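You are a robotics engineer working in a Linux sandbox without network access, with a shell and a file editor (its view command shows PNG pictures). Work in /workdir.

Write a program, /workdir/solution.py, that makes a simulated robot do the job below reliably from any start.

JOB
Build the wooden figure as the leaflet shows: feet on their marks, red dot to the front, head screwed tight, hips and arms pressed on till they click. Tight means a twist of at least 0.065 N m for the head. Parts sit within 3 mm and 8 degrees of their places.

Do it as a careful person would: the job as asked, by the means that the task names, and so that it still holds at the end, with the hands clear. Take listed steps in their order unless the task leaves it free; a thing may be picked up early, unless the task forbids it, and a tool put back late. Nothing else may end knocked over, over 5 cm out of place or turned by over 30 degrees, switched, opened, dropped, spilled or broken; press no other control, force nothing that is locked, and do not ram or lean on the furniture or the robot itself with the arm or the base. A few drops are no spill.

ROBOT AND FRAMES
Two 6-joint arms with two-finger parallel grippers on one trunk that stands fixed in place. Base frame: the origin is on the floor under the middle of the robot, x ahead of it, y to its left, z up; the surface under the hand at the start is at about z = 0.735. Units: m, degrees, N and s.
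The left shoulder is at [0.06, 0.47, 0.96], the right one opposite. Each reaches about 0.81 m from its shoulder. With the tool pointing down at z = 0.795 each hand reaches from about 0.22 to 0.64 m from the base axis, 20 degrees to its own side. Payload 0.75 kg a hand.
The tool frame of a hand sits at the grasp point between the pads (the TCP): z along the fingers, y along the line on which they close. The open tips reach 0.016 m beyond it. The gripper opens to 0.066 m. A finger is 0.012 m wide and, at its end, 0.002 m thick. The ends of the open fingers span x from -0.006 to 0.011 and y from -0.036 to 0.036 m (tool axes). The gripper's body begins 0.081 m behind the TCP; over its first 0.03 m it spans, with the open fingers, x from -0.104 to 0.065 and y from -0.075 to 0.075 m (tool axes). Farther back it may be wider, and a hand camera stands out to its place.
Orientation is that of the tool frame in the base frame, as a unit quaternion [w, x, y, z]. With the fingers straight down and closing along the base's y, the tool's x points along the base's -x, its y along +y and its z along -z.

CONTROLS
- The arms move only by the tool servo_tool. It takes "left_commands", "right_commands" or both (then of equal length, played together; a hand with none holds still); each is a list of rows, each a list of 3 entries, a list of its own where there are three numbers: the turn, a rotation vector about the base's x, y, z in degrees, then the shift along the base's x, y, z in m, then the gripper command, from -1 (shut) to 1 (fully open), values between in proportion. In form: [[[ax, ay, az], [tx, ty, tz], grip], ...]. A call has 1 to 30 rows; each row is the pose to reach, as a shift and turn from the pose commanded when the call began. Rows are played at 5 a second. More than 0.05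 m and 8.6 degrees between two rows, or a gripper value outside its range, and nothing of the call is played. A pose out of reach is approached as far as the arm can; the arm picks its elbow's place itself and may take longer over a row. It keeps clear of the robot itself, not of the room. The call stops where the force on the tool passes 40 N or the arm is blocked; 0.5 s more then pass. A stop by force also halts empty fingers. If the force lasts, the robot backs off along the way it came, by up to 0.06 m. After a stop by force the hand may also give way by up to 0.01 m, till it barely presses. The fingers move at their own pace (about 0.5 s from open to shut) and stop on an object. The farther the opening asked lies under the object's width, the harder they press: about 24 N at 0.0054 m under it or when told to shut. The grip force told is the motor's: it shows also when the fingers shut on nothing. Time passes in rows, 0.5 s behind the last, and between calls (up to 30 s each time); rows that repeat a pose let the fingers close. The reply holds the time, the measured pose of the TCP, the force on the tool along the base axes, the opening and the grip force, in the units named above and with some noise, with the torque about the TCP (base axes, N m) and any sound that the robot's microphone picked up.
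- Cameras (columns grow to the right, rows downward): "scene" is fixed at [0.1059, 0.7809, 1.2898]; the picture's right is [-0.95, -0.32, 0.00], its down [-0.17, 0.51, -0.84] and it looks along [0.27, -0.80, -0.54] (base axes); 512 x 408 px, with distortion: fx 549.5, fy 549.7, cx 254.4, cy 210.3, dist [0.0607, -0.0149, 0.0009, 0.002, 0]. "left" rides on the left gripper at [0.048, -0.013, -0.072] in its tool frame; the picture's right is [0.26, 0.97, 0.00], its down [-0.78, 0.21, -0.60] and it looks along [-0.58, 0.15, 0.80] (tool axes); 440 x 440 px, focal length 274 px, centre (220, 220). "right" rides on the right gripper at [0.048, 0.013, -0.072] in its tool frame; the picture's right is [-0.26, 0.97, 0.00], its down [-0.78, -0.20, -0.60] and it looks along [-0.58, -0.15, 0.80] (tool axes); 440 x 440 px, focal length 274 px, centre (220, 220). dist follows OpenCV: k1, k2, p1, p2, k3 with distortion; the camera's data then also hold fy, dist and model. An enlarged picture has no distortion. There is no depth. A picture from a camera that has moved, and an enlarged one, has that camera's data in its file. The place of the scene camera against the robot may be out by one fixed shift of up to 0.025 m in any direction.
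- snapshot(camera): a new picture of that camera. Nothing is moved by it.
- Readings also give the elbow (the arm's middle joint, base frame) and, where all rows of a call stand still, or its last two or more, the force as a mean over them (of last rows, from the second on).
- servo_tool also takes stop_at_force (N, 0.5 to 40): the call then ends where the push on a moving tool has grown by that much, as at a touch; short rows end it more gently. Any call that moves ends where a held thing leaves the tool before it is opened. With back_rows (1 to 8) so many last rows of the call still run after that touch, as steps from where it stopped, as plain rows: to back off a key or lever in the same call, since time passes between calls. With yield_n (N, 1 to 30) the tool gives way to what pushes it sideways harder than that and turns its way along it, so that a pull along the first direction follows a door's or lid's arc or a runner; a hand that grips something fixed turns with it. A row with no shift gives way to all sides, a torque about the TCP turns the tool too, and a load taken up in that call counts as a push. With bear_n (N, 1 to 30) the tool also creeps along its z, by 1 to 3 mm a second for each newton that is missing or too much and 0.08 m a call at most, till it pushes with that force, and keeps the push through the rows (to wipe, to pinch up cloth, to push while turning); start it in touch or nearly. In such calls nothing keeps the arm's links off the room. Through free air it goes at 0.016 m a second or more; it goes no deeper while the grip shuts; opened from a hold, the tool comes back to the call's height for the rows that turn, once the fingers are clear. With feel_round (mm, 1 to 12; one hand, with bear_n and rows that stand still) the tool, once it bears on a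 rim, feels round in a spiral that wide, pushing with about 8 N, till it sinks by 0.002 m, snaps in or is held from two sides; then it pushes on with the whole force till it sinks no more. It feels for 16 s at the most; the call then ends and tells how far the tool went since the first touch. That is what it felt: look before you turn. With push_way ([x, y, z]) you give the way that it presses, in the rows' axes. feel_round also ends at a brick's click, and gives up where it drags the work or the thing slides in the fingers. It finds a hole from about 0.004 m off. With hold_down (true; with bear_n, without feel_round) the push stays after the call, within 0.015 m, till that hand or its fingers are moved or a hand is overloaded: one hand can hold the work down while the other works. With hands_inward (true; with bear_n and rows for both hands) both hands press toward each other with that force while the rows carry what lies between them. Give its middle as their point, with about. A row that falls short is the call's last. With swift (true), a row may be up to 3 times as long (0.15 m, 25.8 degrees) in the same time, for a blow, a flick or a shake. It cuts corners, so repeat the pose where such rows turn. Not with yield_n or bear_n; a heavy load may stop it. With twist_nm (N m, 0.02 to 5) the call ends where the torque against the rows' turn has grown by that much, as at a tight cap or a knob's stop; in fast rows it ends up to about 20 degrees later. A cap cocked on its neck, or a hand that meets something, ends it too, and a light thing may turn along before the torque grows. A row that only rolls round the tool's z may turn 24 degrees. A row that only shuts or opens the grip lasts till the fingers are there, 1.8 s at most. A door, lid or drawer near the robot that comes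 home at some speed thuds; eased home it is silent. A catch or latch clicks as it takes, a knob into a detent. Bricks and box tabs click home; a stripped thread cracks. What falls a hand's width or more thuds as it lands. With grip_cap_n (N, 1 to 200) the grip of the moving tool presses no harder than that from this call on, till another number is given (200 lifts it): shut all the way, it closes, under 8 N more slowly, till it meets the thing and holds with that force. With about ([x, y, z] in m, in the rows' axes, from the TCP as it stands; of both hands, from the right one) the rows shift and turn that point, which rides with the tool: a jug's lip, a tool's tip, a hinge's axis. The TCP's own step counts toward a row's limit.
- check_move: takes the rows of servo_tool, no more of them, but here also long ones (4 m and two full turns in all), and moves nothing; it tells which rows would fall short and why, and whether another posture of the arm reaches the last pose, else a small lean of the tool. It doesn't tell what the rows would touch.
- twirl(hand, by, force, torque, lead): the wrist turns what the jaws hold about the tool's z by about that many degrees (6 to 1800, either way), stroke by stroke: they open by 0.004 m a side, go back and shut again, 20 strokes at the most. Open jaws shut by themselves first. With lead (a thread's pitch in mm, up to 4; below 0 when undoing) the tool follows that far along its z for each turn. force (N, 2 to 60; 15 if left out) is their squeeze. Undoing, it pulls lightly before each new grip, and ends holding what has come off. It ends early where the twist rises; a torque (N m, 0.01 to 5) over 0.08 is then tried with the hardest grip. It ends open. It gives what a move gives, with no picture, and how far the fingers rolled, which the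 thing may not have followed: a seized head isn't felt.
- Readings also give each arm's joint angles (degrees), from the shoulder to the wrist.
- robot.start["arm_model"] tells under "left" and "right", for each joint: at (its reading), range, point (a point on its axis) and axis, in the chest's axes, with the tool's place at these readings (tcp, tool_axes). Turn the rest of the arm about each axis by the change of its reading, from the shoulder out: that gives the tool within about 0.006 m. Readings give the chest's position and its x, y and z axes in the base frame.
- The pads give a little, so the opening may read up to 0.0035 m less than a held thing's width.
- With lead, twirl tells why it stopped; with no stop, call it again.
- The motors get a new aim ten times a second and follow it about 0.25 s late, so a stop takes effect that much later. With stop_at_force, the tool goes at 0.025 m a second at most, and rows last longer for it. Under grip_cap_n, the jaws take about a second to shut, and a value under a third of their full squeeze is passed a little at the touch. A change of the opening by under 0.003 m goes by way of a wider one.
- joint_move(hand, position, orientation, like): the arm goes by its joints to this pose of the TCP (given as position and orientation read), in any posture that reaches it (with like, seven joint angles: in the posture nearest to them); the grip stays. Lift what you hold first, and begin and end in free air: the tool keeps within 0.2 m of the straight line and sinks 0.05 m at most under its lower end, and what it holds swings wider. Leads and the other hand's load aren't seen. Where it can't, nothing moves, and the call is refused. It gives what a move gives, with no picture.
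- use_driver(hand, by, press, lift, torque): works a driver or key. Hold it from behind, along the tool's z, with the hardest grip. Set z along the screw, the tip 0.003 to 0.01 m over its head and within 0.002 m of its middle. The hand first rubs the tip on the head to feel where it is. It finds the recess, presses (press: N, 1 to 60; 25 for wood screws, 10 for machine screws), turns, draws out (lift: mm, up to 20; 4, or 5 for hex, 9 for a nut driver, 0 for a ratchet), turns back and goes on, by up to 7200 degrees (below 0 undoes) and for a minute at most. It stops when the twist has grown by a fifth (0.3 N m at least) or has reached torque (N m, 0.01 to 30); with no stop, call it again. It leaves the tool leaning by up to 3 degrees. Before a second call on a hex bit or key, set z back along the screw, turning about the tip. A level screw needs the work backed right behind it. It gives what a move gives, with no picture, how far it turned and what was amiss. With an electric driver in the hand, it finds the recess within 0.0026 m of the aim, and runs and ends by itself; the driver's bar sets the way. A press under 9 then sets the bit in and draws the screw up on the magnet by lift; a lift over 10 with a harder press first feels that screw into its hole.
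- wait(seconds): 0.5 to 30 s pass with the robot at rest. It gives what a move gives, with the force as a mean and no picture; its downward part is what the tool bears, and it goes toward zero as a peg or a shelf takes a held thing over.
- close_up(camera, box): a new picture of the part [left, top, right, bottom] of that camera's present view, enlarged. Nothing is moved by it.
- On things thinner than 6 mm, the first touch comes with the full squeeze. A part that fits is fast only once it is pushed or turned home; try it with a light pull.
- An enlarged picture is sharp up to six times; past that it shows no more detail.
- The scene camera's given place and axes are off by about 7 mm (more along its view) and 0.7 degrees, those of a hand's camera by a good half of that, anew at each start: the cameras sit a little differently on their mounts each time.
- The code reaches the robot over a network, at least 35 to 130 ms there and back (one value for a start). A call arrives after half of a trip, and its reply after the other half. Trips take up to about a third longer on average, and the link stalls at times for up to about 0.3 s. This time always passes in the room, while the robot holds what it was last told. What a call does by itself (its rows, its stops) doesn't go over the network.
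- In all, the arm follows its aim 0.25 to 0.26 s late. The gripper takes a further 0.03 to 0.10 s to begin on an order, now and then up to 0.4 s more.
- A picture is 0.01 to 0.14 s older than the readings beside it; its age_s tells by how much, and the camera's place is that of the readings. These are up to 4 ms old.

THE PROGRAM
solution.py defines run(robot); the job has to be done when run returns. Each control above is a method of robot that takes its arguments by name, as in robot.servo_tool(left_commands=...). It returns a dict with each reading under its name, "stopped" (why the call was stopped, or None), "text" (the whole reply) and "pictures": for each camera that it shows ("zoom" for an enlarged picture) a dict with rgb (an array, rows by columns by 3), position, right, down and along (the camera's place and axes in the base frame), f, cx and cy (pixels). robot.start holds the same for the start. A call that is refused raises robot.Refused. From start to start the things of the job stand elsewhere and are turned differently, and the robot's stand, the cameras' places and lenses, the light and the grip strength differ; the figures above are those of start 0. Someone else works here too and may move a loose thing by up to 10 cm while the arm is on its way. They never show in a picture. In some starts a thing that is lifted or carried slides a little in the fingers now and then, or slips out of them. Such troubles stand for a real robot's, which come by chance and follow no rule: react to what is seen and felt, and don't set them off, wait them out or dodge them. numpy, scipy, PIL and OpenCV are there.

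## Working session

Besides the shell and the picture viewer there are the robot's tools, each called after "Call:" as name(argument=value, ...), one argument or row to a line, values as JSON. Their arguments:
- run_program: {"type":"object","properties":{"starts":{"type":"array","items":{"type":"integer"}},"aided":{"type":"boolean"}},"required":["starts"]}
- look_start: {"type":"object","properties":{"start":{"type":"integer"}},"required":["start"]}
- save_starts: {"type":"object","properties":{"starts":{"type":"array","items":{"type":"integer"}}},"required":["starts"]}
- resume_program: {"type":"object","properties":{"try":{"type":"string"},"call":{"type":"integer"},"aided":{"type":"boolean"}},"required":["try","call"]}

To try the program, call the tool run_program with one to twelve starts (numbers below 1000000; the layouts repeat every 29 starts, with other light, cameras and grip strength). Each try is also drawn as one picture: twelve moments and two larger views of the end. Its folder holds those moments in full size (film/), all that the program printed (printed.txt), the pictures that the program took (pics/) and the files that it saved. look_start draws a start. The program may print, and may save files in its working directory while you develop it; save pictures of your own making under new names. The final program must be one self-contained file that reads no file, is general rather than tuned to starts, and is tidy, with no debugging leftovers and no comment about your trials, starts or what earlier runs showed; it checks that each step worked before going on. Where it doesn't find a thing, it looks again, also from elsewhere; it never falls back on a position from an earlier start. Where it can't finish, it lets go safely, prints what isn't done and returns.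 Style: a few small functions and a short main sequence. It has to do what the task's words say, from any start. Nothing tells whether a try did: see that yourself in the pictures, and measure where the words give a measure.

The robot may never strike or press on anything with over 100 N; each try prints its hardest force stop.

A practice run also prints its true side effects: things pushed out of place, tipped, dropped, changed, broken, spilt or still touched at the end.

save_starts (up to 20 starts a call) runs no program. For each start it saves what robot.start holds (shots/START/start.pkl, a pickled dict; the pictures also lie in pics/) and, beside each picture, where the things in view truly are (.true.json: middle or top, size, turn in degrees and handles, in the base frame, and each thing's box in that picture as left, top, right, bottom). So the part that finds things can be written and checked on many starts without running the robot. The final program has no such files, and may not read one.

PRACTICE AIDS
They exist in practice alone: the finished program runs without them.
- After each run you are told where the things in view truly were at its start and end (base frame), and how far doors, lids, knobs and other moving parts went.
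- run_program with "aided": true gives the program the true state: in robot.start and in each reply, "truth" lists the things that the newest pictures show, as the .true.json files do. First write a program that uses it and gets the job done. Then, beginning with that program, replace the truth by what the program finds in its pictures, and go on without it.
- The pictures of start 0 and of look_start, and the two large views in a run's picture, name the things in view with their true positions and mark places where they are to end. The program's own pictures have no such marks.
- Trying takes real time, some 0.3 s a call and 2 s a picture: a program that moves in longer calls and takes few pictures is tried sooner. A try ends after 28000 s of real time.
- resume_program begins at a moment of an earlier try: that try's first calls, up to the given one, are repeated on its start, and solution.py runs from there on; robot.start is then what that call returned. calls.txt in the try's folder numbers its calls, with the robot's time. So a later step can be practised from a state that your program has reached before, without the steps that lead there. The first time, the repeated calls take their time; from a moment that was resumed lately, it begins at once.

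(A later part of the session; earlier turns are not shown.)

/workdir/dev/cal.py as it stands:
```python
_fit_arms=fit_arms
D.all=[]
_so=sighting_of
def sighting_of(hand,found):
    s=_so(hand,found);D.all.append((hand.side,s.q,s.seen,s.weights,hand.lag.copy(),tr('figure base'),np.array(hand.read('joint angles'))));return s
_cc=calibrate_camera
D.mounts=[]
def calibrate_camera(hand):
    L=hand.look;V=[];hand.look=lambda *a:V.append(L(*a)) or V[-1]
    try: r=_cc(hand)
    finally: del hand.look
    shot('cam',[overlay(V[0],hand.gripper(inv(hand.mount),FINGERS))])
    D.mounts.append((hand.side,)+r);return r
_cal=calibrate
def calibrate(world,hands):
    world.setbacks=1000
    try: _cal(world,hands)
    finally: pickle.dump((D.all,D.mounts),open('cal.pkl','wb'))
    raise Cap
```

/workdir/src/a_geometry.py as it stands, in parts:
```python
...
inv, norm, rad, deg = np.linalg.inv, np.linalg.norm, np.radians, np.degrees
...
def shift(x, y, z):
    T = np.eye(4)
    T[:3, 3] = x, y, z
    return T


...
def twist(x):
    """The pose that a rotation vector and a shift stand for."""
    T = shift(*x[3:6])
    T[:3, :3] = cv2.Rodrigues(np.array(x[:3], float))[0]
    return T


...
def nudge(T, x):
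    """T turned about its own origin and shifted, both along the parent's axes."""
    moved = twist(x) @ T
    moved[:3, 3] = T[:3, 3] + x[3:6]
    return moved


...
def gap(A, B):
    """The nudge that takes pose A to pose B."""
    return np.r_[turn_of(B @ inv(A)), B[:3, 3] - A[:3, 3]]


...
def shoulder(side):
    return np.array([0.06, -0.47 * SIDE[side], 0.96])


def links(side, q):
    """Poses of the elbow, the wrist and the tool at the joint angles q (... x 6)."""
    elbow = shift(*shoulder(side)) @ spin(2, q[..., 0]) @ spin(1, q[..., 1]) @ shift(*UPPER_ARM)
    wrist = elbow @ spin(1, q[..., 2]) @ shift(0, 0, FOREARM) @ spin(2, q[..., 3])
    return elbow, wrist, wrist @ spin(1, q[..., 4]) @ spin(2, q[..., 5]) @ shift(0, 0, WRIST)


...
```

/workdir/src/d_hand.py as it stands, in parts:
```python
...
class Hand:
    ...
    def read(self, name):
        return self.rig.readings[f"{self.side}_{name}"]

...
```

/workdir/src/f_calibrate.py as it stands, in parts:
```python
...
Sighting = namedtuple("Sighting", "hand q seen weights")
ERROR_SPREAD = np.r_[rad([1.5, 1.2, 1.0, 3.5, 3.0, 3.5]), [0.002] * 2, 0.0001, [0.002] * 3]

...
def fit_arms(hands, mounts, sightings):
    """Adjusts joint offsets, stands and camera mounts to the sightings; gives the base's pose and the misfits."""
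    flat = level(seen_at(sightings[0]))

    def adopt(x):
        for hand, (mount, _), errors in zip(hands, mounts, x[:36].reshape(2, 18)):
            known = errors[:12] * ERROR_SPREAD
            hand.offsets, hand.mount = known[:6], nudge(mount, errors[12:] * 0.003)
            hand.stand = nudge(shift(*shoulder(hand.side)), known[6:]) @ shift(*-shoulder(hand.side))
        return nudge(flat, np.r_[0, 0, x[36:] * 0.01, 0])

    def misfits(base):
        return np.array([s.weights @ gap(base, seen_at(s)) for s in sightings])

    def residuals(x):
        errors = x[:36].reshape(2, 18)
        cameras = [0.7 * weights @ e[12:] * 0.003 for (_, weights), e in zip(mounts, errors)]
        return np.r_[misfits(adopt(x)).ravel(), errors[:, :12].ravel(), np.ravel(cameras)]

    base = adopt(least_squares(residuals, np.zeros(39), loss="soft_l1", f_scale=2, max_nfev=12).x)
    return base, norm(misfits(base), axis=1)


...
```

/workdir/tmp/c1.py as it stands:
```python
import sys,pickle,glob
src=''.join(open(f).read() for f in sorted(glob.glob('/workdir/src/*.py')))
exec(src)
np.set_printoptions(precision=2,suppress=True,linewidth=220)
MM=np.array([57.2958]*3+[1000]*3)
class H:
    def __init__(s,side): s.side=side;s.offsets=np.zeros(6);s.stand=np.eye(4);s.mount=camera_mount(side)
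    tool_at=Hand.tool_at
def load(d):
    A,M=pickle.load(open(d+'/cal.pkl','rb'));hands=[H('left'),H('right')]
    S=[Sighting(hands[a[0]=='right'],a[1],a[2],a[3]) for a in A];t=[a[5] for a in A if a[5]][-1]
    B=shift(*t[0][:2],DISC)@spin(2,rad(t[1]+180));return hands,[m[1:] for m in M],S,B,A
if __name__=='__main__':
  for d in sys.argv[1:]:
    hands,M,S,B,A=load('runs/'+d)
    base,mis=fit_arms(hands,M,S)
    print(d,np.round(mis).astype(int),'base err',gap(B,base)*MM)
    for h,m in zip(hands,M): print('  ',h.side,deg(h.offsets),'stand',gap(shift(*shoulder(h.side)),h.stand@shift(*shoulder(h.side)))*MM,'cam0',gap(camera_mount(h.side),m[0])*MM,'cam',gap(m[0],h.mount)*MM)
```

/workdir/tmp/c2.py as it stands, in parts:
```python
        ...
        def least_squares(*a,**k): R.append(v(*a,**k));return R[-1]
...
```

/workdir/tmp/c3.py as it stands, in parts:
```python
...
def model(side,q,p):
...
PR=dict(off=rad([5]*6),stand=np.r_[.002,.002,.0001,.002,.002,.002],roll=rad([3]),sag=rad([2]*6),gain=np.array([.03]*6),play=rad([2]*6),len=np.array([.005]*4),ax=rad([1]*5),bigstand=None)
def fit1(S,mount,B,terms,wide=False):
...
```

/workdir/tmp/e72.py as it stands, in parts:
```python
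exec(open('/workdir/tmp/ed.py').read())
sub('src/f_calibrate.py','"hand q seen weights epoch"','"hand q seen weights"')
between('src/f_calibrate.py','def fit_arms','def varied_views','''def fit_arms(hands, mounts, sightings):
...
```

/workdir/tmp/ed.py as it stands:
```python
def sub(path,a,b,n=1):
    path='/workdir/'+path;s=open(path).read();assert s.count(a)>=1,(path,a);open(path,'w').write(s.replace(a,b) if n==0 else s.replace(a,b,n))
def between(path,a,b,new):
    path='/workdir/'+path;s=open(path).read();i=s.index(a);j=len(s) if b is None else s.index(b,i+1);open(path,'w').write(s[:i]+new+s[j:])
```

```bash
cd /workdir && cat > tmp/c4.py <<'EOF'
exec(open('/workdir/tmp/c3.py').read().split("if __name__=='__main__':\n  for d in sys.argv[1:]:\n    hands,M,S,B,A=load('runs/'+d)\n    for h")[0])
for d in sys.argv[1:]:
    hands,M,S,B,A=load('runs/'+d)
    for h,m in zip(hands,M):
        s=[x for x in S if x.hand is h];aa=[a for a in A if a[0]==h.side]
        r,(p,mm,b)=fit1(s,m,B,['off','stand'],1)
        print(d,h.side,r.cost)
        for x,a in zip(s,aa): print('  ',deg(x.q),'read',a[6][[0,1,3,4,5,6]]-deg(x.q),'res',gap(b,model(h.side,x.q,p)@mm@x.seen)*MM,norm(x.weights@gap(b,model(h.side,x.q,p)@mm@x.seen)).round(1))
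EOF
python3 tmp/c4.py 033_start44 033_start102
```

```text
033_start44 left 3.881266960229902
   [-60.29  12.22  90.13   2.3   74.41 -25.68] read [120.49  -0.02  -0.03  -4.5    0.09  51.28] res [ 0.05  0.03 -0.06  0.28 -0.02  0.09] 0.5
   [-67.8   14.38 101.35  14.81  33.82 -89.36] read [135.6    0.02  -0.05 -29.41   0.08 178.46] res [ 0.01  0.11 -0.08  0.17 -0.1   0.48] 0.8
   [-76.84  28.    78.24  34.09  64.78 -83.52] read [153.64  -0.    -0.04 -68.19   0.02 167.02] res [-0.    0.39 -0.18 -0.19  0.2   0.24] 0.8
   [-65.24  38.67  47.17  14.42  86.24 -59.86] read [130.54  -0.07   0.13 -28.92  -0.04 119.76] res [-0.02  0.23 -0.07 -0.17  0.07  0.1 ] 0.4
   [-56.2   15.1   93.93   2.44  55.73  -6.76] read [112.4   -0.    -0.03  -4.84   0.07  13.46] res [ 0.06  0.16  0.07 -0.04  0.16 -0.24] 0.7
   [-36.93  25.64  77.03 -12.53  70.17  61.66] read [  73.83   -0.04    0.07   25.03   -0.07 -123.36] res [ 0.46 -0.04  0.13 -0.24  0.39  0.27] 0.9
   [-47.13   7.56 106.64  -3.9   33.89  71.68] read [  94.23   -0.06    0.06    7.8     0.01 -143.48] res [ 0.31 -0.05  0.23  0.14 -0.15  0.35] 0.9
   [-43.24  49.88  37.73 -11.16  83.53 117.55] read [  86.54   -0.08    0.07   22.26   -0.03 -235.05] res [ 0.04 -0.08 -0.05 -0.44 -0.18 -0.19] 0.7
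   [-69.1   15.03 101.52  15.4   33.7  -92.45] read [138.2   -0.03  -0.02 -30.6   -0.   184.65] res [ 0.07  0.26  0.06 -0.21  0.33  0.16] 0.7
   [-66.5   39.02  47.35  14.16  85.44 -60.94] read [133.    -0.02  -0.05 -28.36   0.16 121.84] res [-0.15  0.05 -0.11  0.27 -0.57 -0.1 ] 1.1
   [-44.53  49.79  37.7  -10.66  83.91 116.79] read [  89.03    0.01   -0.     21.36   -0.01 -233.59] res [ 0.12 -0.11 -0.02 -0.09 -0.1  -0.14] 0.4
033_start44 right 13.842487076593649
   [  34.67   34.69   54.45   13.14   84.37 -125.69] read [ 0.03  0.01 -0.15 -0.04  0.13 -0.11] res [ 0.39  0.08  0.11 -1.3  -0.52  0.19] 2.5
   [ 41.68  -0.69 118.8    2.68  32.64 -80.18] read [ 0.02 -0.01 -0.   -0.08  0.06 -0.02] res [-0.16  0.23 -0.18 -0.2  -0.2   0.45] 0.9
   [ 48.84  50.43  35.82  -3.88  99.17 -24.17] read [-0.04 -0.03 -0.02  0.08  0.03 -0.03] res [ 0.01 -0.19  0.59  0.83 -0.54 -0.19] 2.0
   [ 61.71  19.11  80.75 -20.51  74.4   -9.18] read [-0.01 -0.01 -0.05  0.01  0.1  -0.12] res [-0.13  0.08 -0.3   0.06 -0.37  0.02] 0.8
   [ 71.64   7.08 111.18 -28.59  34.68  97.92] read [-0.04 -0.08  0.02  0.19  0.02 -0.12] res [-0.2   0.29 -0.35  0.45 -0.26  0.51] 1.4
   [ 66.74  42.27  39.57 -23.13  92.66 124.36] read [-0.04  0.03  0.03  0.03  0.04 -0.06] res [ 0.01  0.05  0.18  0.62  1.02 -0.  ] 2.0
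   [ 78.76  29.66  71.34 -41.64  73.62 145.64] read [ 0.04 -0.06  0.16  0.04 -0.12 -0.04] res [ 0.05  0.18 -0.45 -0.76  0.61 -0.33] 1.8
033_start102 left 2.5282168237317117
   [-61.81  11.75  90.93   2.32  73.74 -27.44] read [123.61   0.05  -0.13  -4.62   0.16  54.84] res [-0.07 -0.02 -0.1   0.33  0.01 -0.26] 0.5
   [ -75.24   38.56   56.04   31.6    74.59 -137.28] read [150.44  -0.06  -0.04 -63.1   -0.09 274.48] res [ 0.05 -0.06  0.09  0.05  0.3   0.23] 0.7
   [-68.96  15.61  98.48  16.55  35.78 -94.19] read [137.86  -0.01  -0.08 -32.95   0.12 188.19] res [ 0.05  0.05  0.01 -0.06  0.03  0.04] 0.2
   [-73.63  18.97  91.22  34.92  59.24 -18.38] read [147.33   0.03  -0.12 -69.92   0.16  36.68] res [-0.05  0.   -0.16  0.35 -0.44  0.07] 0.8
   [-54.    30.98  72.12   1.98  62.43  -4.1 ] read [108.    -0.08   0.08  -3.88  -0.03   8.1 ] res [ 0.01  0.02  0.06 -0.19 -0.11 -0.45] 0.7
   [-49.53  43.42  37.31   5.27 102.32  45.6 ] read [ 99.03  -0.02  -0.01 -10.57  -0.02 -91.3 ] res [-0.12 -0.04  0.12 -0.05 -0.01  0.1 ] 0.4
   [-46.45   6.2  110.01  -4.45  31.86  72.96] read [  92.85   -0.     -0.01    8.95    0.04 -146.06] res [0.21 0.06 0.13 0.1  0.41 0.12] 0.6
   [-29.27  22.54  87.76 -32.32  60.82  79.73] read [  58.57    0.06   -0.06   64.62    0.08 -159.53] res [ 0.44 -0.06  0.07  0.13  0.52  0.65] 0.8
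   [ -76.27   39.85   53.94   31.69   75.35 -139.82] read [152.57  -0.05   0.06 -63.39  -0.05 279.62] res [-0.02  0.04 -0.08 -0.37 -0.38  0.11] 0.7
   [-50.59  44.02  36.68   5.48 102.5   46.05] read [101.19   0.08  -0.08 -10.98   0.1  -92.15] res [-0.11  0.02  0.05 -0.32 -0.09  0.23] 0.7
   [-47.34   6.88 108.6   -4.31  33.02  72.3 ] read [  94.74    0.02    0.      8.61    0.08 -144.6 ] res [0.11 0.03 0.15 0.1  0.26 0.01] 0.5
033_start102 right 13.343673261984808
   [  35.71   33.63   58.01   12.6    82.54 -125.35] read [-0.01 -0.03  0.09 -0.   -0.14 -0.05] res [ 0.27 -0.02  0.16 -1.07 -1.04  0.8 ] 2.7
   [ 45.51   1.39 117.67  -1.02  31.86 -74.97] read [-0.01  0.01  0.03 -0.08  0.14 -0.03] res [-0.26  0.16 -0.39  0.32  0.14  0.65] 1.2
   [ 51.11  50.78  34.98  -7.28 100.73 -19.33] read [-0.01 -0.18  0.32 -0.02 -0.13  0.03] res [-0.   -0.11  0.69  1.01 -0.08 -0.49] 2.0
   [47.92 20.96 76.77  1.23 75.79 13.9 ] read [-0.02  0.04  0.03 -0.03  0.11  0.1 ] res [-0.01  0.03  0.   -0.58 -0.19 -0.14] 1.0
   [ 59.92   2.97 111.76 -16.07  35.95  77.89] read [-0.02 -0.07  0.04  0.17 -0.05 -0.19] res [-0.2   0.15 -0.55  0.27 -0.37  0.02] 1.2
   [ 79.92  21.89  90.11 -44.73  63.74  88.14] read [-0.02 -0.09  0.09  0.03 -0.04 -0.04] res [-0.08  0.47 -0.58 -0.7   0.16  0.54] 1.1
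   [ 65.89  43.04  39.68 -23.19  92.35 123.85] read [ 0.01 -0.04  0.12 -0.11 -0.15  0.05] res [-0.01  0.03  0.18  0.28  1.07 -0.2 ] 1.8
```

```bash
cd /workdir && cat > tmp/c5.py <<'EOF'
exec(open('/workdir/tmp/c3.py').read().split("def fit1")[0])
PR['off']=rad([8]*6)
def fitn(sets,terms,scale=1,st=.002):
    pr={k:PR[k]*(1 if k in('off','stand') else scale) for k in terms};pr['stand']=np.r_[st,st,.0001,st,st,st]
    n=sum(len(v) for v in pr.values())
    def un(x):
        p={};i=0
        for k,v in pr.items(): p[k]=x[i:i+len(v)]*v;i+=len(v)
        return p
    def res(x):
        p=un(x);o=[x[:n],x[-3:]]
        for k,(S,mount,B) in enumerate(sets):
            e=x[n+6*k:n+6*k+6]*.003;m=nudge(mount[0],e);b=nudge(B,np.r_[0,0,x[-3]*.005,x[-2:]*.0003,0])
            o+=[np.ravel([s.weights@gap(b,model(s.hand.side,s.q,p)@m@s.seen) for s in S]),0.7*mount[1]@e]
        return np.concatenate(o)
    r=least_squares(res,np.zeros(n+6*len(sets)+3),method='lm');return r,un(r.x)
sets=[]
for d in sys.argv[1:]:
    hands,M,S,B,A=load('runs/'+d);sets.append(([x for x in S if x.hand is hands[1]],M[1],B))
for T,st in [([],.002),([],.03),(['roll'],.03),(['sag'],.03),(['gain'],.03),(['play'],.03),(['len'],.03),(['ax'],.03),(['ax','roll'],.002),(['len'],.002),(['gain'],.002)]:
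    r,p=fitn(sets,['off','stand']+T,3,st)
    print(f'{T} {st} cost {r.cost:.1f} off',deg(p['off']),p['stand']*MM,*[p[t]*(1000 if t=='len' else 57.3) for t in T],flush=True)
EOF
python3 tmp/c5.py 033_start44 033_start102 033_start73
```

```text
[] 0.002 cost 71.7 off [-3.16 -0.33 -0.65 10.12 -1.53 -1.79] [ 0.27  0.15 -0.   -8.35 -8.8  -1.44]
[] 0.03 cost 38.5 off [-3.66  0.6  -0.64 10.01 -1.82 -2.15] [  1.15  -0.08  -0.   -13.06  -7.54  -1.13]
['roll'] 0.03 cost 38.0 off [-3.6   0.55 -0.64 10.04 -1.82 -2.23] [  1.16   0.    -0.   -13.49  -7.17  -1.1 ] [-0.15]
['sag'] 0.03 cost 34.0 off [-3.68  0.06  0.78 10.06 -1.72 -2.15] [  0.65   0.33  -0.   -13.34  -7.47  -1.32] [ 0.   -0.03 -3.45 -0.81 -0.41  0.  ]
['gain'] 0.03 cost 34.9 off [-3.68  0.41 -0.79 10.09 -1.86 -2.12] [  0.77   0.2   -0.   -13.11  -8.     0.28] [0.04 0.12 0.25 0.34 0.31 0.09]
['play'] 0.03 cost 35.5 off [-3.6   0.42 -0.29  9.93 -1.81 -2.09] [  1.35  -0.19  -0.   -12.32  -7.28  -1.6 ] [ 0.    0.24 -0.16  0.1  -0.08  0.  ]
['len'] 0.03 cost 35.8 off [-3.72  0.72 -0.37  9.99 -2.07 -2.17] [  1.32  -0.16  -0.   -12.72  -6.25   0.95] [ 0.26 -2.39 -0.12 -0.6 ]
['ax'] 0.03 cost 21.6 off [-2.09  0.33 -0.44  9.58 -2.06 -1.39] [  0.88   0.06  -0.   -11.96  -8.55   0.3 ] [ 0.13  0.41  1.6  -0.85  0.12]
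['ax', 'roll'] 0.002 cost 48.0 off [-1.78 -0.43 -0.4   9.52 -1.81 -0.43] [ 0.16  0.1  -0.   -8.27 -9.09 -0.54] [ 0.38  0.29  2.33 -1.63  0.52] [0.74]
['len'] 0.002 cost 58.8 off [-3.18 -0.3  -0.26 10.09 -2.05 -1.79] [ 0.29  0.17 -0.   -4.34 -3.48  0.43] [-0.9  -4.45 -4.14 -2.94]
['gain'] 0.002 cost 58.8 off [-3.72 -1.02  0.24 10.26 -1.75 -1.84] [ 0.17  0.18 -0.   -6.66 -6.79 -2.29] [0.57 0.35 0.01 0.51 0.15 0.18]
```

```bash
cd /workdir && cat > tmp/c6.py <<'EOF'
exec(open('/workdir/tmp/c5.py').read().split("sets=[]")[0])
def J(side,q,d):
    return gap(links(side,q-d*1e-4)[2],links(side,q+d*1e-4)[2])/2e-4
def lin1(side,q,p):
    return shift(*shoulder(side))@twist(p['stand'])@shift(*-shoulder(side))@nudge(links(side,q)[2],J(side,q,p['off']))
def lin2(side,q,p):
    return shift(*shoulder(side))@twist(p['stand'])@shift(*-shoulder(side))@nudge(links(side,q)[2],J(side,q+p['off'],p['off']))
def two(side,q,p):
    T=links(side,q+p['off'])[2];T[:3,3]=links(side,q+p['off']+p['sag'])[2][:3,3]
    return shift(*shoulder(side))@twist(p['stand'])@shift(*-shoulder(side))@T
sets=[]
for d in sys.argv[2:]:
    hands,M,S,B,A=load('runs/'+d);k=int(sys.argv[1]);sets.append(([x for x in S if x.hand is hands[k]],M[k],B))
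for model,T in ((model,[]),(lin1,[]),(lin2,[]),(two,['sag'])):
  for st in (.002,.03):
    r,p=fitn(sets,['off','stand']+T,3,st)
    print(model.__name__,f'{T} {st} cost {r.cost:.1f} off',deg(p['off']),p['stand']*MM,*[p[t]*(1000 if t=='len' else 57.3) for t in T],flush=True)
EOF
python3 tmp/c6.py 1 033_start44 033_start102 033_start73;python3 tmp/c6.py 0 033_start4;python3 tmp/c6.py 0 033_start0
```

```text
model [] 0.002 cost 71.7 off [-3.16 -0.33 -0.65 10.12 -1.53 -1.79] [ 0.27  0.15 -0.   -8.35 -8.8  -1.44]
model [] 0.03 cost 38.5 off [-3.66  0.6  -0.64 10.01 -1.82 -2.15] [  1.15  -0.08  -0.   -13.06  -7.54  -1.13]
lin1 [] 0.002 cost 90.1 off [-3.05 -0.85 -0.82 10.03 -1.56 -1.6 ] [ 0.03  0.28 -0.   -7.45 -9.24 -3.  ]
lin1 [] 0.03 cost 62.9 off [-3.17 -1.37 -0.8   9.91 -1.51 -1.84] [-0.11  0.76 -0.   -8.39 -8.87 -3.56]
lin2 [] 0.002 cost 105.8 off [-3.03  0.07 -0.75 10.15 -1.15 -1.75] [ 0.44  0.03 -0.   -7.5  -9.13 -1.91]
lin2 [] 0.03 cost 54.2 off [-3.13  1.62 -0.83  9.99 -1.47 -2.05] [  1.79  -0.54  -0.    -9.81 -10.6   -2.33]
two ['sag'] 0.002 cost 44.4 off [-3.78  0.14 -0.47 10.32 -2.43 -2.07] [ 0.15  0.13 -0.   -6.36 -8.01  1.43] [ 1.17 -0.06 -0.4  -1.34  1.93  0.  ]
two ['sag'] 0.03 cost 19.8 off [-3.9   0.68 -0.22  9.65 -2.63 -2.33] [ 1.18  0.38 -0.   -8.37 -9.35  1.3 ] [ 0.82 -0.02 -0.52  0.31  1.5   0.  ]
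model [] 0.002 cost 5.4 off [-1.94  0.01 -0.04  4.21 -1.81  2.29] [-0.01  0.01 -0.   -3.15  1.67 -0.33]
model [] 0.03 cost 3.2 off [-1.57  0.13 -0.08  4.22 -1.84  2.38] [-0.11 -0.03 -0.   -6.03 -0.74 -0.48]
lin1 [] 0.002 cost 6.7 off [-1.98  0.03 -0.14  4.21 -1.75  2.28] [ 0.    0.03 -0.   -3.26  1.67 -0.19]
lin1 [] 0.03 cost 4.3 off [-1.62 -0.04 -0.18  4.24 -1.75  2.35] [ 0.02  0.13 -0.   -5.96 -0.86 -0.08]
lin2 [] 0.002 cost 6.1 off [-1.89 -0.03  0.01  4.2  -1.81  2.31] [-0.01  0.    0.   -3.06  1.57 -0.84]
lin2 [] 0.03 cost 3.7 off [-1.48  0.17 -0.05  4.2  -1.83  2.41] [-0.19 -0.13 -0.   -6.26 -1.05 -1.63]
two ['sag'] 0.002 cost 5.2 off [-2.01  0.04 -0.02  4.27 -1.85  2.19] [-0.01  0.03 -0.   -2.96  1.48 -0.04] [ 0.14 -0.   -0.04 -0.32  0.13 -0.  ]
two ['sag'] 0.03 cost 2.9 off [-1.63  0.07  0.04  4.32 -1.76  2.32] [-0.26 -0.06 -0.   -6.44 -0.72 -1.98] [ 0.2  -0.03 -0.05 -0.43 -0.3   0.  ]
model [] 0.002 cost 7.2 off [-2.04  0.15 -0.37  4.24 -1.31  2.12] [-0.02  0.15 -0.   -2.48  1.1  -0.35]
model [] 0.03 cost 3.7 off [-1.65 -0.07 -0.49  4.28 -1.16  2.19] [ 0.08  0.39 -0.   -4.64 -0.66 -0.83]
lin1 [] 0.002 cost 9.5 off [-2.06  0.11 -0.43  4.21 -1.28  2.07] [ 0.02  0.16 -0.   -2.52  1.14 -0.24]
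lin1 [] 0.03 cost 5.2 off [-1.67 -0.24 -0.57  4.24 -1.08  2.11] [ 0.26  0.46 -0.   -4.52 -0.78 -0.56]
lin2 [] 0.002 cost 7.1 off [-2.    0.16 -0.39  4.26 -1.25  2.17] [-0.05  0.14  0.   -2.54  1.03 -1.  ]
lin2 [] 0.03 cost 3.4 off [-1.57  0.03 -0.51  4.3  -1.12  2.27] [-0.06  0.34  0.   -5.01 -0.74 -1.81]
two ['sag'] 0.002 cost 6.2 off [-2.1   0.15 -0.27  4.08 -1.41  2.08] [ 0.02  0.07 -0.   -2.54  1.1  -0.71] [-0.02  0.04 -0.2   0.47  0.23  0.  ]
two ['sag'] 0.03 cost 3.5 off [-1.71 -0.19 -0.47  4.18 -1.09  2.14] [ 0.16  0.33 -0.   -4.83 -0.71 -1.13] [ 0.06  0.09 -0.07  0.19 -0.05 -0.  ]
```

```bash
cd /workdir && cat > tmp/c7.py <<'EOF'
exec(open('/workdir/tmp/c5.py').read().split("sets=[]")[0])
m0=model
PR['tool']=np.r_[rad([1,1,.01]),.003,.003,.003];PR['wrot']=rad([1]*3);PR['cos']=rad([1]*6);PR['sin']=rad([1]*6)
def model(side,q,p):
    T=m0(side,q+p.get('cos',0)*np.cos(q)+p.get('sin',0)*np.sin(q),p)
    if 'tool' in p: T=T@twist(p['tool'])
    if 'wrot' in p: T=nudge(T,np.r_[p['wrot'],0,0,0])
    return T
sets=[]
for d in sys.argv[2:]:
    hands,M,S,B,A=load('runs/'+d);k=int(sys.argv[1]);sets.append(([x for x in S if x.hand is hands[k]],M[k],B))
for T in ([],['tool'],['wrot'],['cos','sin'],['ax','tool','sag','len']):
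  for st in (.01,):
    r,p=fitn(sets,['off','stand']+T,3,st)
    print(f'{T} {st} cost {r.cost:.1f} off',deg(p['off']),p['stand']*MM,*[p[t]*(1000 if t=='len' else MM if t=='tool' else 57.3) for t in T],flush=True)
EOF
python3 tmp/c7.py 1 033_start44 033_start102 033_start73
```

```text
[] 0.01 cost 41.0 off [-3.59  0.43 -0.64 10.02 -1.77 -2.11] [  1.01  -0.01  -0.   -12.38  -7.8   -1.17]
['tool'] 0.01 cost 38.0 off [-3.77  0.09 -0.4   9.99 -1.95 -2.32] [  0.81   0.16  -0.   -14.09  -6.59   0.97] [-0.05 -0.14 -0.   -0.01 -0.89  1.83]
['wrot'] 0.01 cost 26.5 off [-2.72  0.24 -0.55  9.42 -1.83 -2.59] [  0.68   0.08  -0.    -7.65 -11.34   0.5 ] [ 0.61  0.53 -1.39]
['cos', 'sin'] 0.01 cost 22.1 off [-4.83 -1.09  0.25  8.87 -1.49 -1.98] [  0.75   0.13  -0.   -11.25  -7.87  -1.58] [ 0.87  0.85 -0.56  1.2  -0.87 -0.07] [ 1.08  0.72 -0.5  -0.2  -0.27 -0.13]
['ax', 'tool', 'sag', 'len'] 0.01 cost 11.3 off [-2.24 -1.18  0.73  9.57 -2.45 -1.52] [ 0.55  0.39 -0.   -8.69 -3.43  2.18] [-0.14  0.34  1.68 -0.88 -0.25] [-0.16 -0.16 -0.    0.56 -0.21 -1.09] [ 0.    0.86 -1.83 -1.23  1.43  0.  ] [-2.45 -6.95  0.36 -3.02]
```

```bash
cd /workdir && grep -n "least_squares" src/*.py && cat > tmp/e1.py <<'EOF'
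exec(open('/workdir/tmp/ed.py').read())
sub('src/f_calibrate.py','''    base = adopt(least_squares(residuals, np.zeros(39), loss="soft_l1", f_scale=2, max_nfev=12).x)
''','''    rough = least_squares(residuals, np.zeros(39), method="lm", ftol=1e-3).x
    base = adopt(least_squares(residuals, rough, loss="soft_l1", f_scale=2, ftol=1e-3, max_nfev=30).x)
''')
sub('src/f_calibrate.py','np.r_[rad([1.5, 1.2, 1.0, 3.5, 3.0, 3.5]), [0.002] * 2, 0.0001, [0.002] * 3]','np.r_[rad([2.0, 1.2, 1.0, 5.0, 3.0, 3.5]), [0.003] * 2, 0.0001, 0.005, 0.005, 0.002]')
EOF
python3 tmp/e1.py; cat > tmp/c8.py <<'EOF'
exec(open('/workdir/tmp/c1.py').read().split("if __name__")[0])
import time
for d in sys.argv[1:]:
    hands,M,S,B,A=load('runs/'+d);t=time.time();worst=[]
    for n in range(1,len(S)+1):
        base,mis=fit_arms(hands,M,S[:n]);worst.append(round(mis.max()))
    print(d,f'{time.time()-t:.1f}s',worst,np.round(mis).astype(int),(gap(B,base)*MM)[2:5])
    for h in hands: print('    ',deg(h.offsets),gap(shift(*shoulder(h.side)),h.stand@shift(*shoulder(h.side)))*MM)
EOF
python3 tmp/c8.py $(ls runs | grep 033_)
```

```text
src/a_geometry.py:11:from scipy.optimize import least_squares
src/f_calibrate.py:121:    base = adopt(least_squares(residuals, np.zeros(39), loss="soft_l1", f_scale=2, max_nfev=12).x)
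033_start0 6.7s [0, 0, 1, 1, 1, 1, 1, 1, 1, 1, 1, 1, 1, 2, 2, 2, 2, 2] [1 1 1 1 0 1 1 1 1 1 1 1 0 2 1 1 1 1] [-0.27  2.48 -1.11]
     [-1.9   0.11 -0.39  4.25 -1.29  2.17] [-0.02  0.22 -0.   -0.86 -0.52 -0.38]
     [-0.53  0.07 -0.03  0.48  0.77 -0.31] [ 0.07 -0.05 -0.    0.86  0.52 -0.4 ]
033_start1 6.3s [0, 0, 2, 2, 2, 2, 2, 2, 2, 2, 2, 2, 2, 2, 2, 2, 2, 2] [0 0 2 0 1 1 0 1 1 0 0 1 1 1 0 1 2 1] [ 0.23  1.44 -1.21]
     [ 0.01  0.09  0.25 -0.22 -0.92  3.44] [-0.02 -0.27  0.    0.33 -0.81 -0.09]
     [ 0.85  0.12 -0.07 -2.96 -0.22 -2.03] [ 0.03 -0.03  0.   -0.33  0.81 -0.32]
033_start102 6.5s [0, 0, 0, 0, 1, 1, 1, 1, 1, 1, 2, 2, 2, 3, 3, 3, 3, 3] [0 1 0 1 0 0 1 1 3 1 2 1 1 2 2 1 1 1] [0.88 5.09 8.92]
     [ 1.22 -0.05 -0.05 -1.49  0.51  2.73] [-0.06 -0.08  0.   -0.42  4.57 -0.94]
     [-2.59 -0.19 -0.69 10.14 -1.64 -1.75] [ 0.27  0.1  -0.    0.42 -4.57 -0.76]
033_start2 6.0s [0, 0, 1, 1, 1, 1, 1, 1, 1, 1, 1, 1, 1, 1, 1, 1, 1, 1] [1 1 1 1 1 1 1 1 1 1 1 0 1 1 0 1 1 1] [-0.28  1.19  3.13]
     [-0.75  0.12  0.58  2.99 -0.92 -1.14] [ 0.1  -0.34 -0.   -0.39 -0.12  0.67]
     [-0.33 -0.02 -0.34  1.66 -0.04  1.17] [ 0.05  0.05 -0.    0.39  0.12 -0.72]
033_start3 5.5s [0, 0, 0, 0, 1, 1, 1, 1, 1, 1, 1, 1, 1, 2, 2, 2, 2, 2] [0 0 1 0 1 1 0 1 1 1 1 1 0 2 0 1 0 1] [-0.04  0.89 -0.52]
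     [-1.17  0.15 -0.12  2.46 -1.16  0.4 ] [-0.   -0.02 -0.   -0.73 -0.42 -0.16]
     [-0.81 -0.05 -0.07  1.67  0.93 -2.75] [ 0.08 -0.06 -0.    0.73  0.42 -1.21]
033_start4 6.2s [0, 1, 1, 1, 1, 1, 1, 1, 1, 1, 1, 1, 1, 1, 1, 1, 1, 1] [1 1 1 0 1 1 1 1 1 0 1 0 0 0 0 0 1 1] [0.2  6.87 0.73]
     [-1.41  0.07 -0.08  4.22 -1.84  2.33] [-0.03  0.01 -0.   -0.24 -1.39 -0.24]
     [ 0.73  0.32 -0.56 -2.29 -1.32  0.32] [-0.   -0.    0.    0.24  1.39 -0.67]
033_start44 6.9s [0, 0, 1, 1, 1, 1, 1, 1, 1, 1, 2, 2, 3, 3, 3, 3, 3, 3] [0 1 1 0 1 1 1 1 3 1 2 1 1 2 2 1 1 0] [0.66 5.15 7.95]
     [ 1.14 -0.14  0.1  -1.43  0.28  2.74] [-0.03 -0.04  0.   -0.43  4.82 -0.29]
     [-2.59 -0.25 -0.56 10.05 -1.66 -1.69] [ 0.3   0.12 -0.    0.43 -4.82 -0.57]
033_start73 6.6s [0, 1, 1, 1, 1, 1, 1, 1, 1, 1, 1, 3, 3, 3, 3, 3, 3, 3] [0 1 0 1 1 1 1 1 3 1 3 1 1 3 2 1 0 0] [0.79 5.78 8.04]
     [ 1.24 -0.1  -0.03 -1.43  0.4   2.85] [-0.07 -0.04  0.   -0.41  4.28 -0.93]
     [-2.73 -0.29 -0.58 10.14 -1.69 -1.9 ] [ 0.25  0.13 -0.    0.41 -4.28 -0.68]
```

```bash
cd /workdir && python3 tmp/unused.py; awk 'length>120{print FILENAME": "FNR}' src/*.py; for r in 02[0-9] 03[0-9]; do :; done; ls runs | awk -F_start '{r=$1; s=$2; if (r>="020") a[s%29]=a[s%29]" "r":"s} END{for(k=0;k<29;k++) print k, a[k]}'
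```

```text
unused import sys
unused top truth_world
unused top fdebug
unused const _fit_arms
unused local mlog n
unused local flog e
unused local run Rig
unused local run World
unused attr stage
unused attr stage
undefined {'glob'}
261 functions; longest [(45, 'fit'), (30, 'visible_edges'), (30, 'route'), (30, 'find_edges'), (28, 'identify'), (26, 'observer_post'), (26, 'inspect'), (25, 'measure')]
0  020:0 021:0 029:29 033:0
1  020:1 022:1 023:1 029:30 033:1
2  021:2 032:60 033:2
3  022:3 023:3 029:32 033:3
4  020:4 022:4 023:4 027:33 030:62 031:33 033:4
5  020:5 022:5 023:5 029:34
6  020:6 022:6 023:6 027:35 032:64
7  021:7
8  024:8
9  021:9
10  024:10 032:39
11  024:11 027:40
12  024:12 029:41
13  020:13 021:13 027:42 028:42 029:71 030:100 030:129 031:100 031:129 031:71 032:129
14  024:14
15  024:15 025:15 030:44 031:44 032:44 033:102 033:44 033:73
16  024:16 032:45
17  024:17 027:46 031:46
18  020:18 022:18 023:18 030:47
19  022:19 023:19 027:48
20  021:20
21  020:21 025:21 027:50 029:79 030:108 030:137 031:108
22  025:22
23  025:23 026:23 027:52 029:81
24  025:24 032:53
25  022:25 023:25 030:54 031:54
26  025:26
27  025:27 032:56
28  025:28
```

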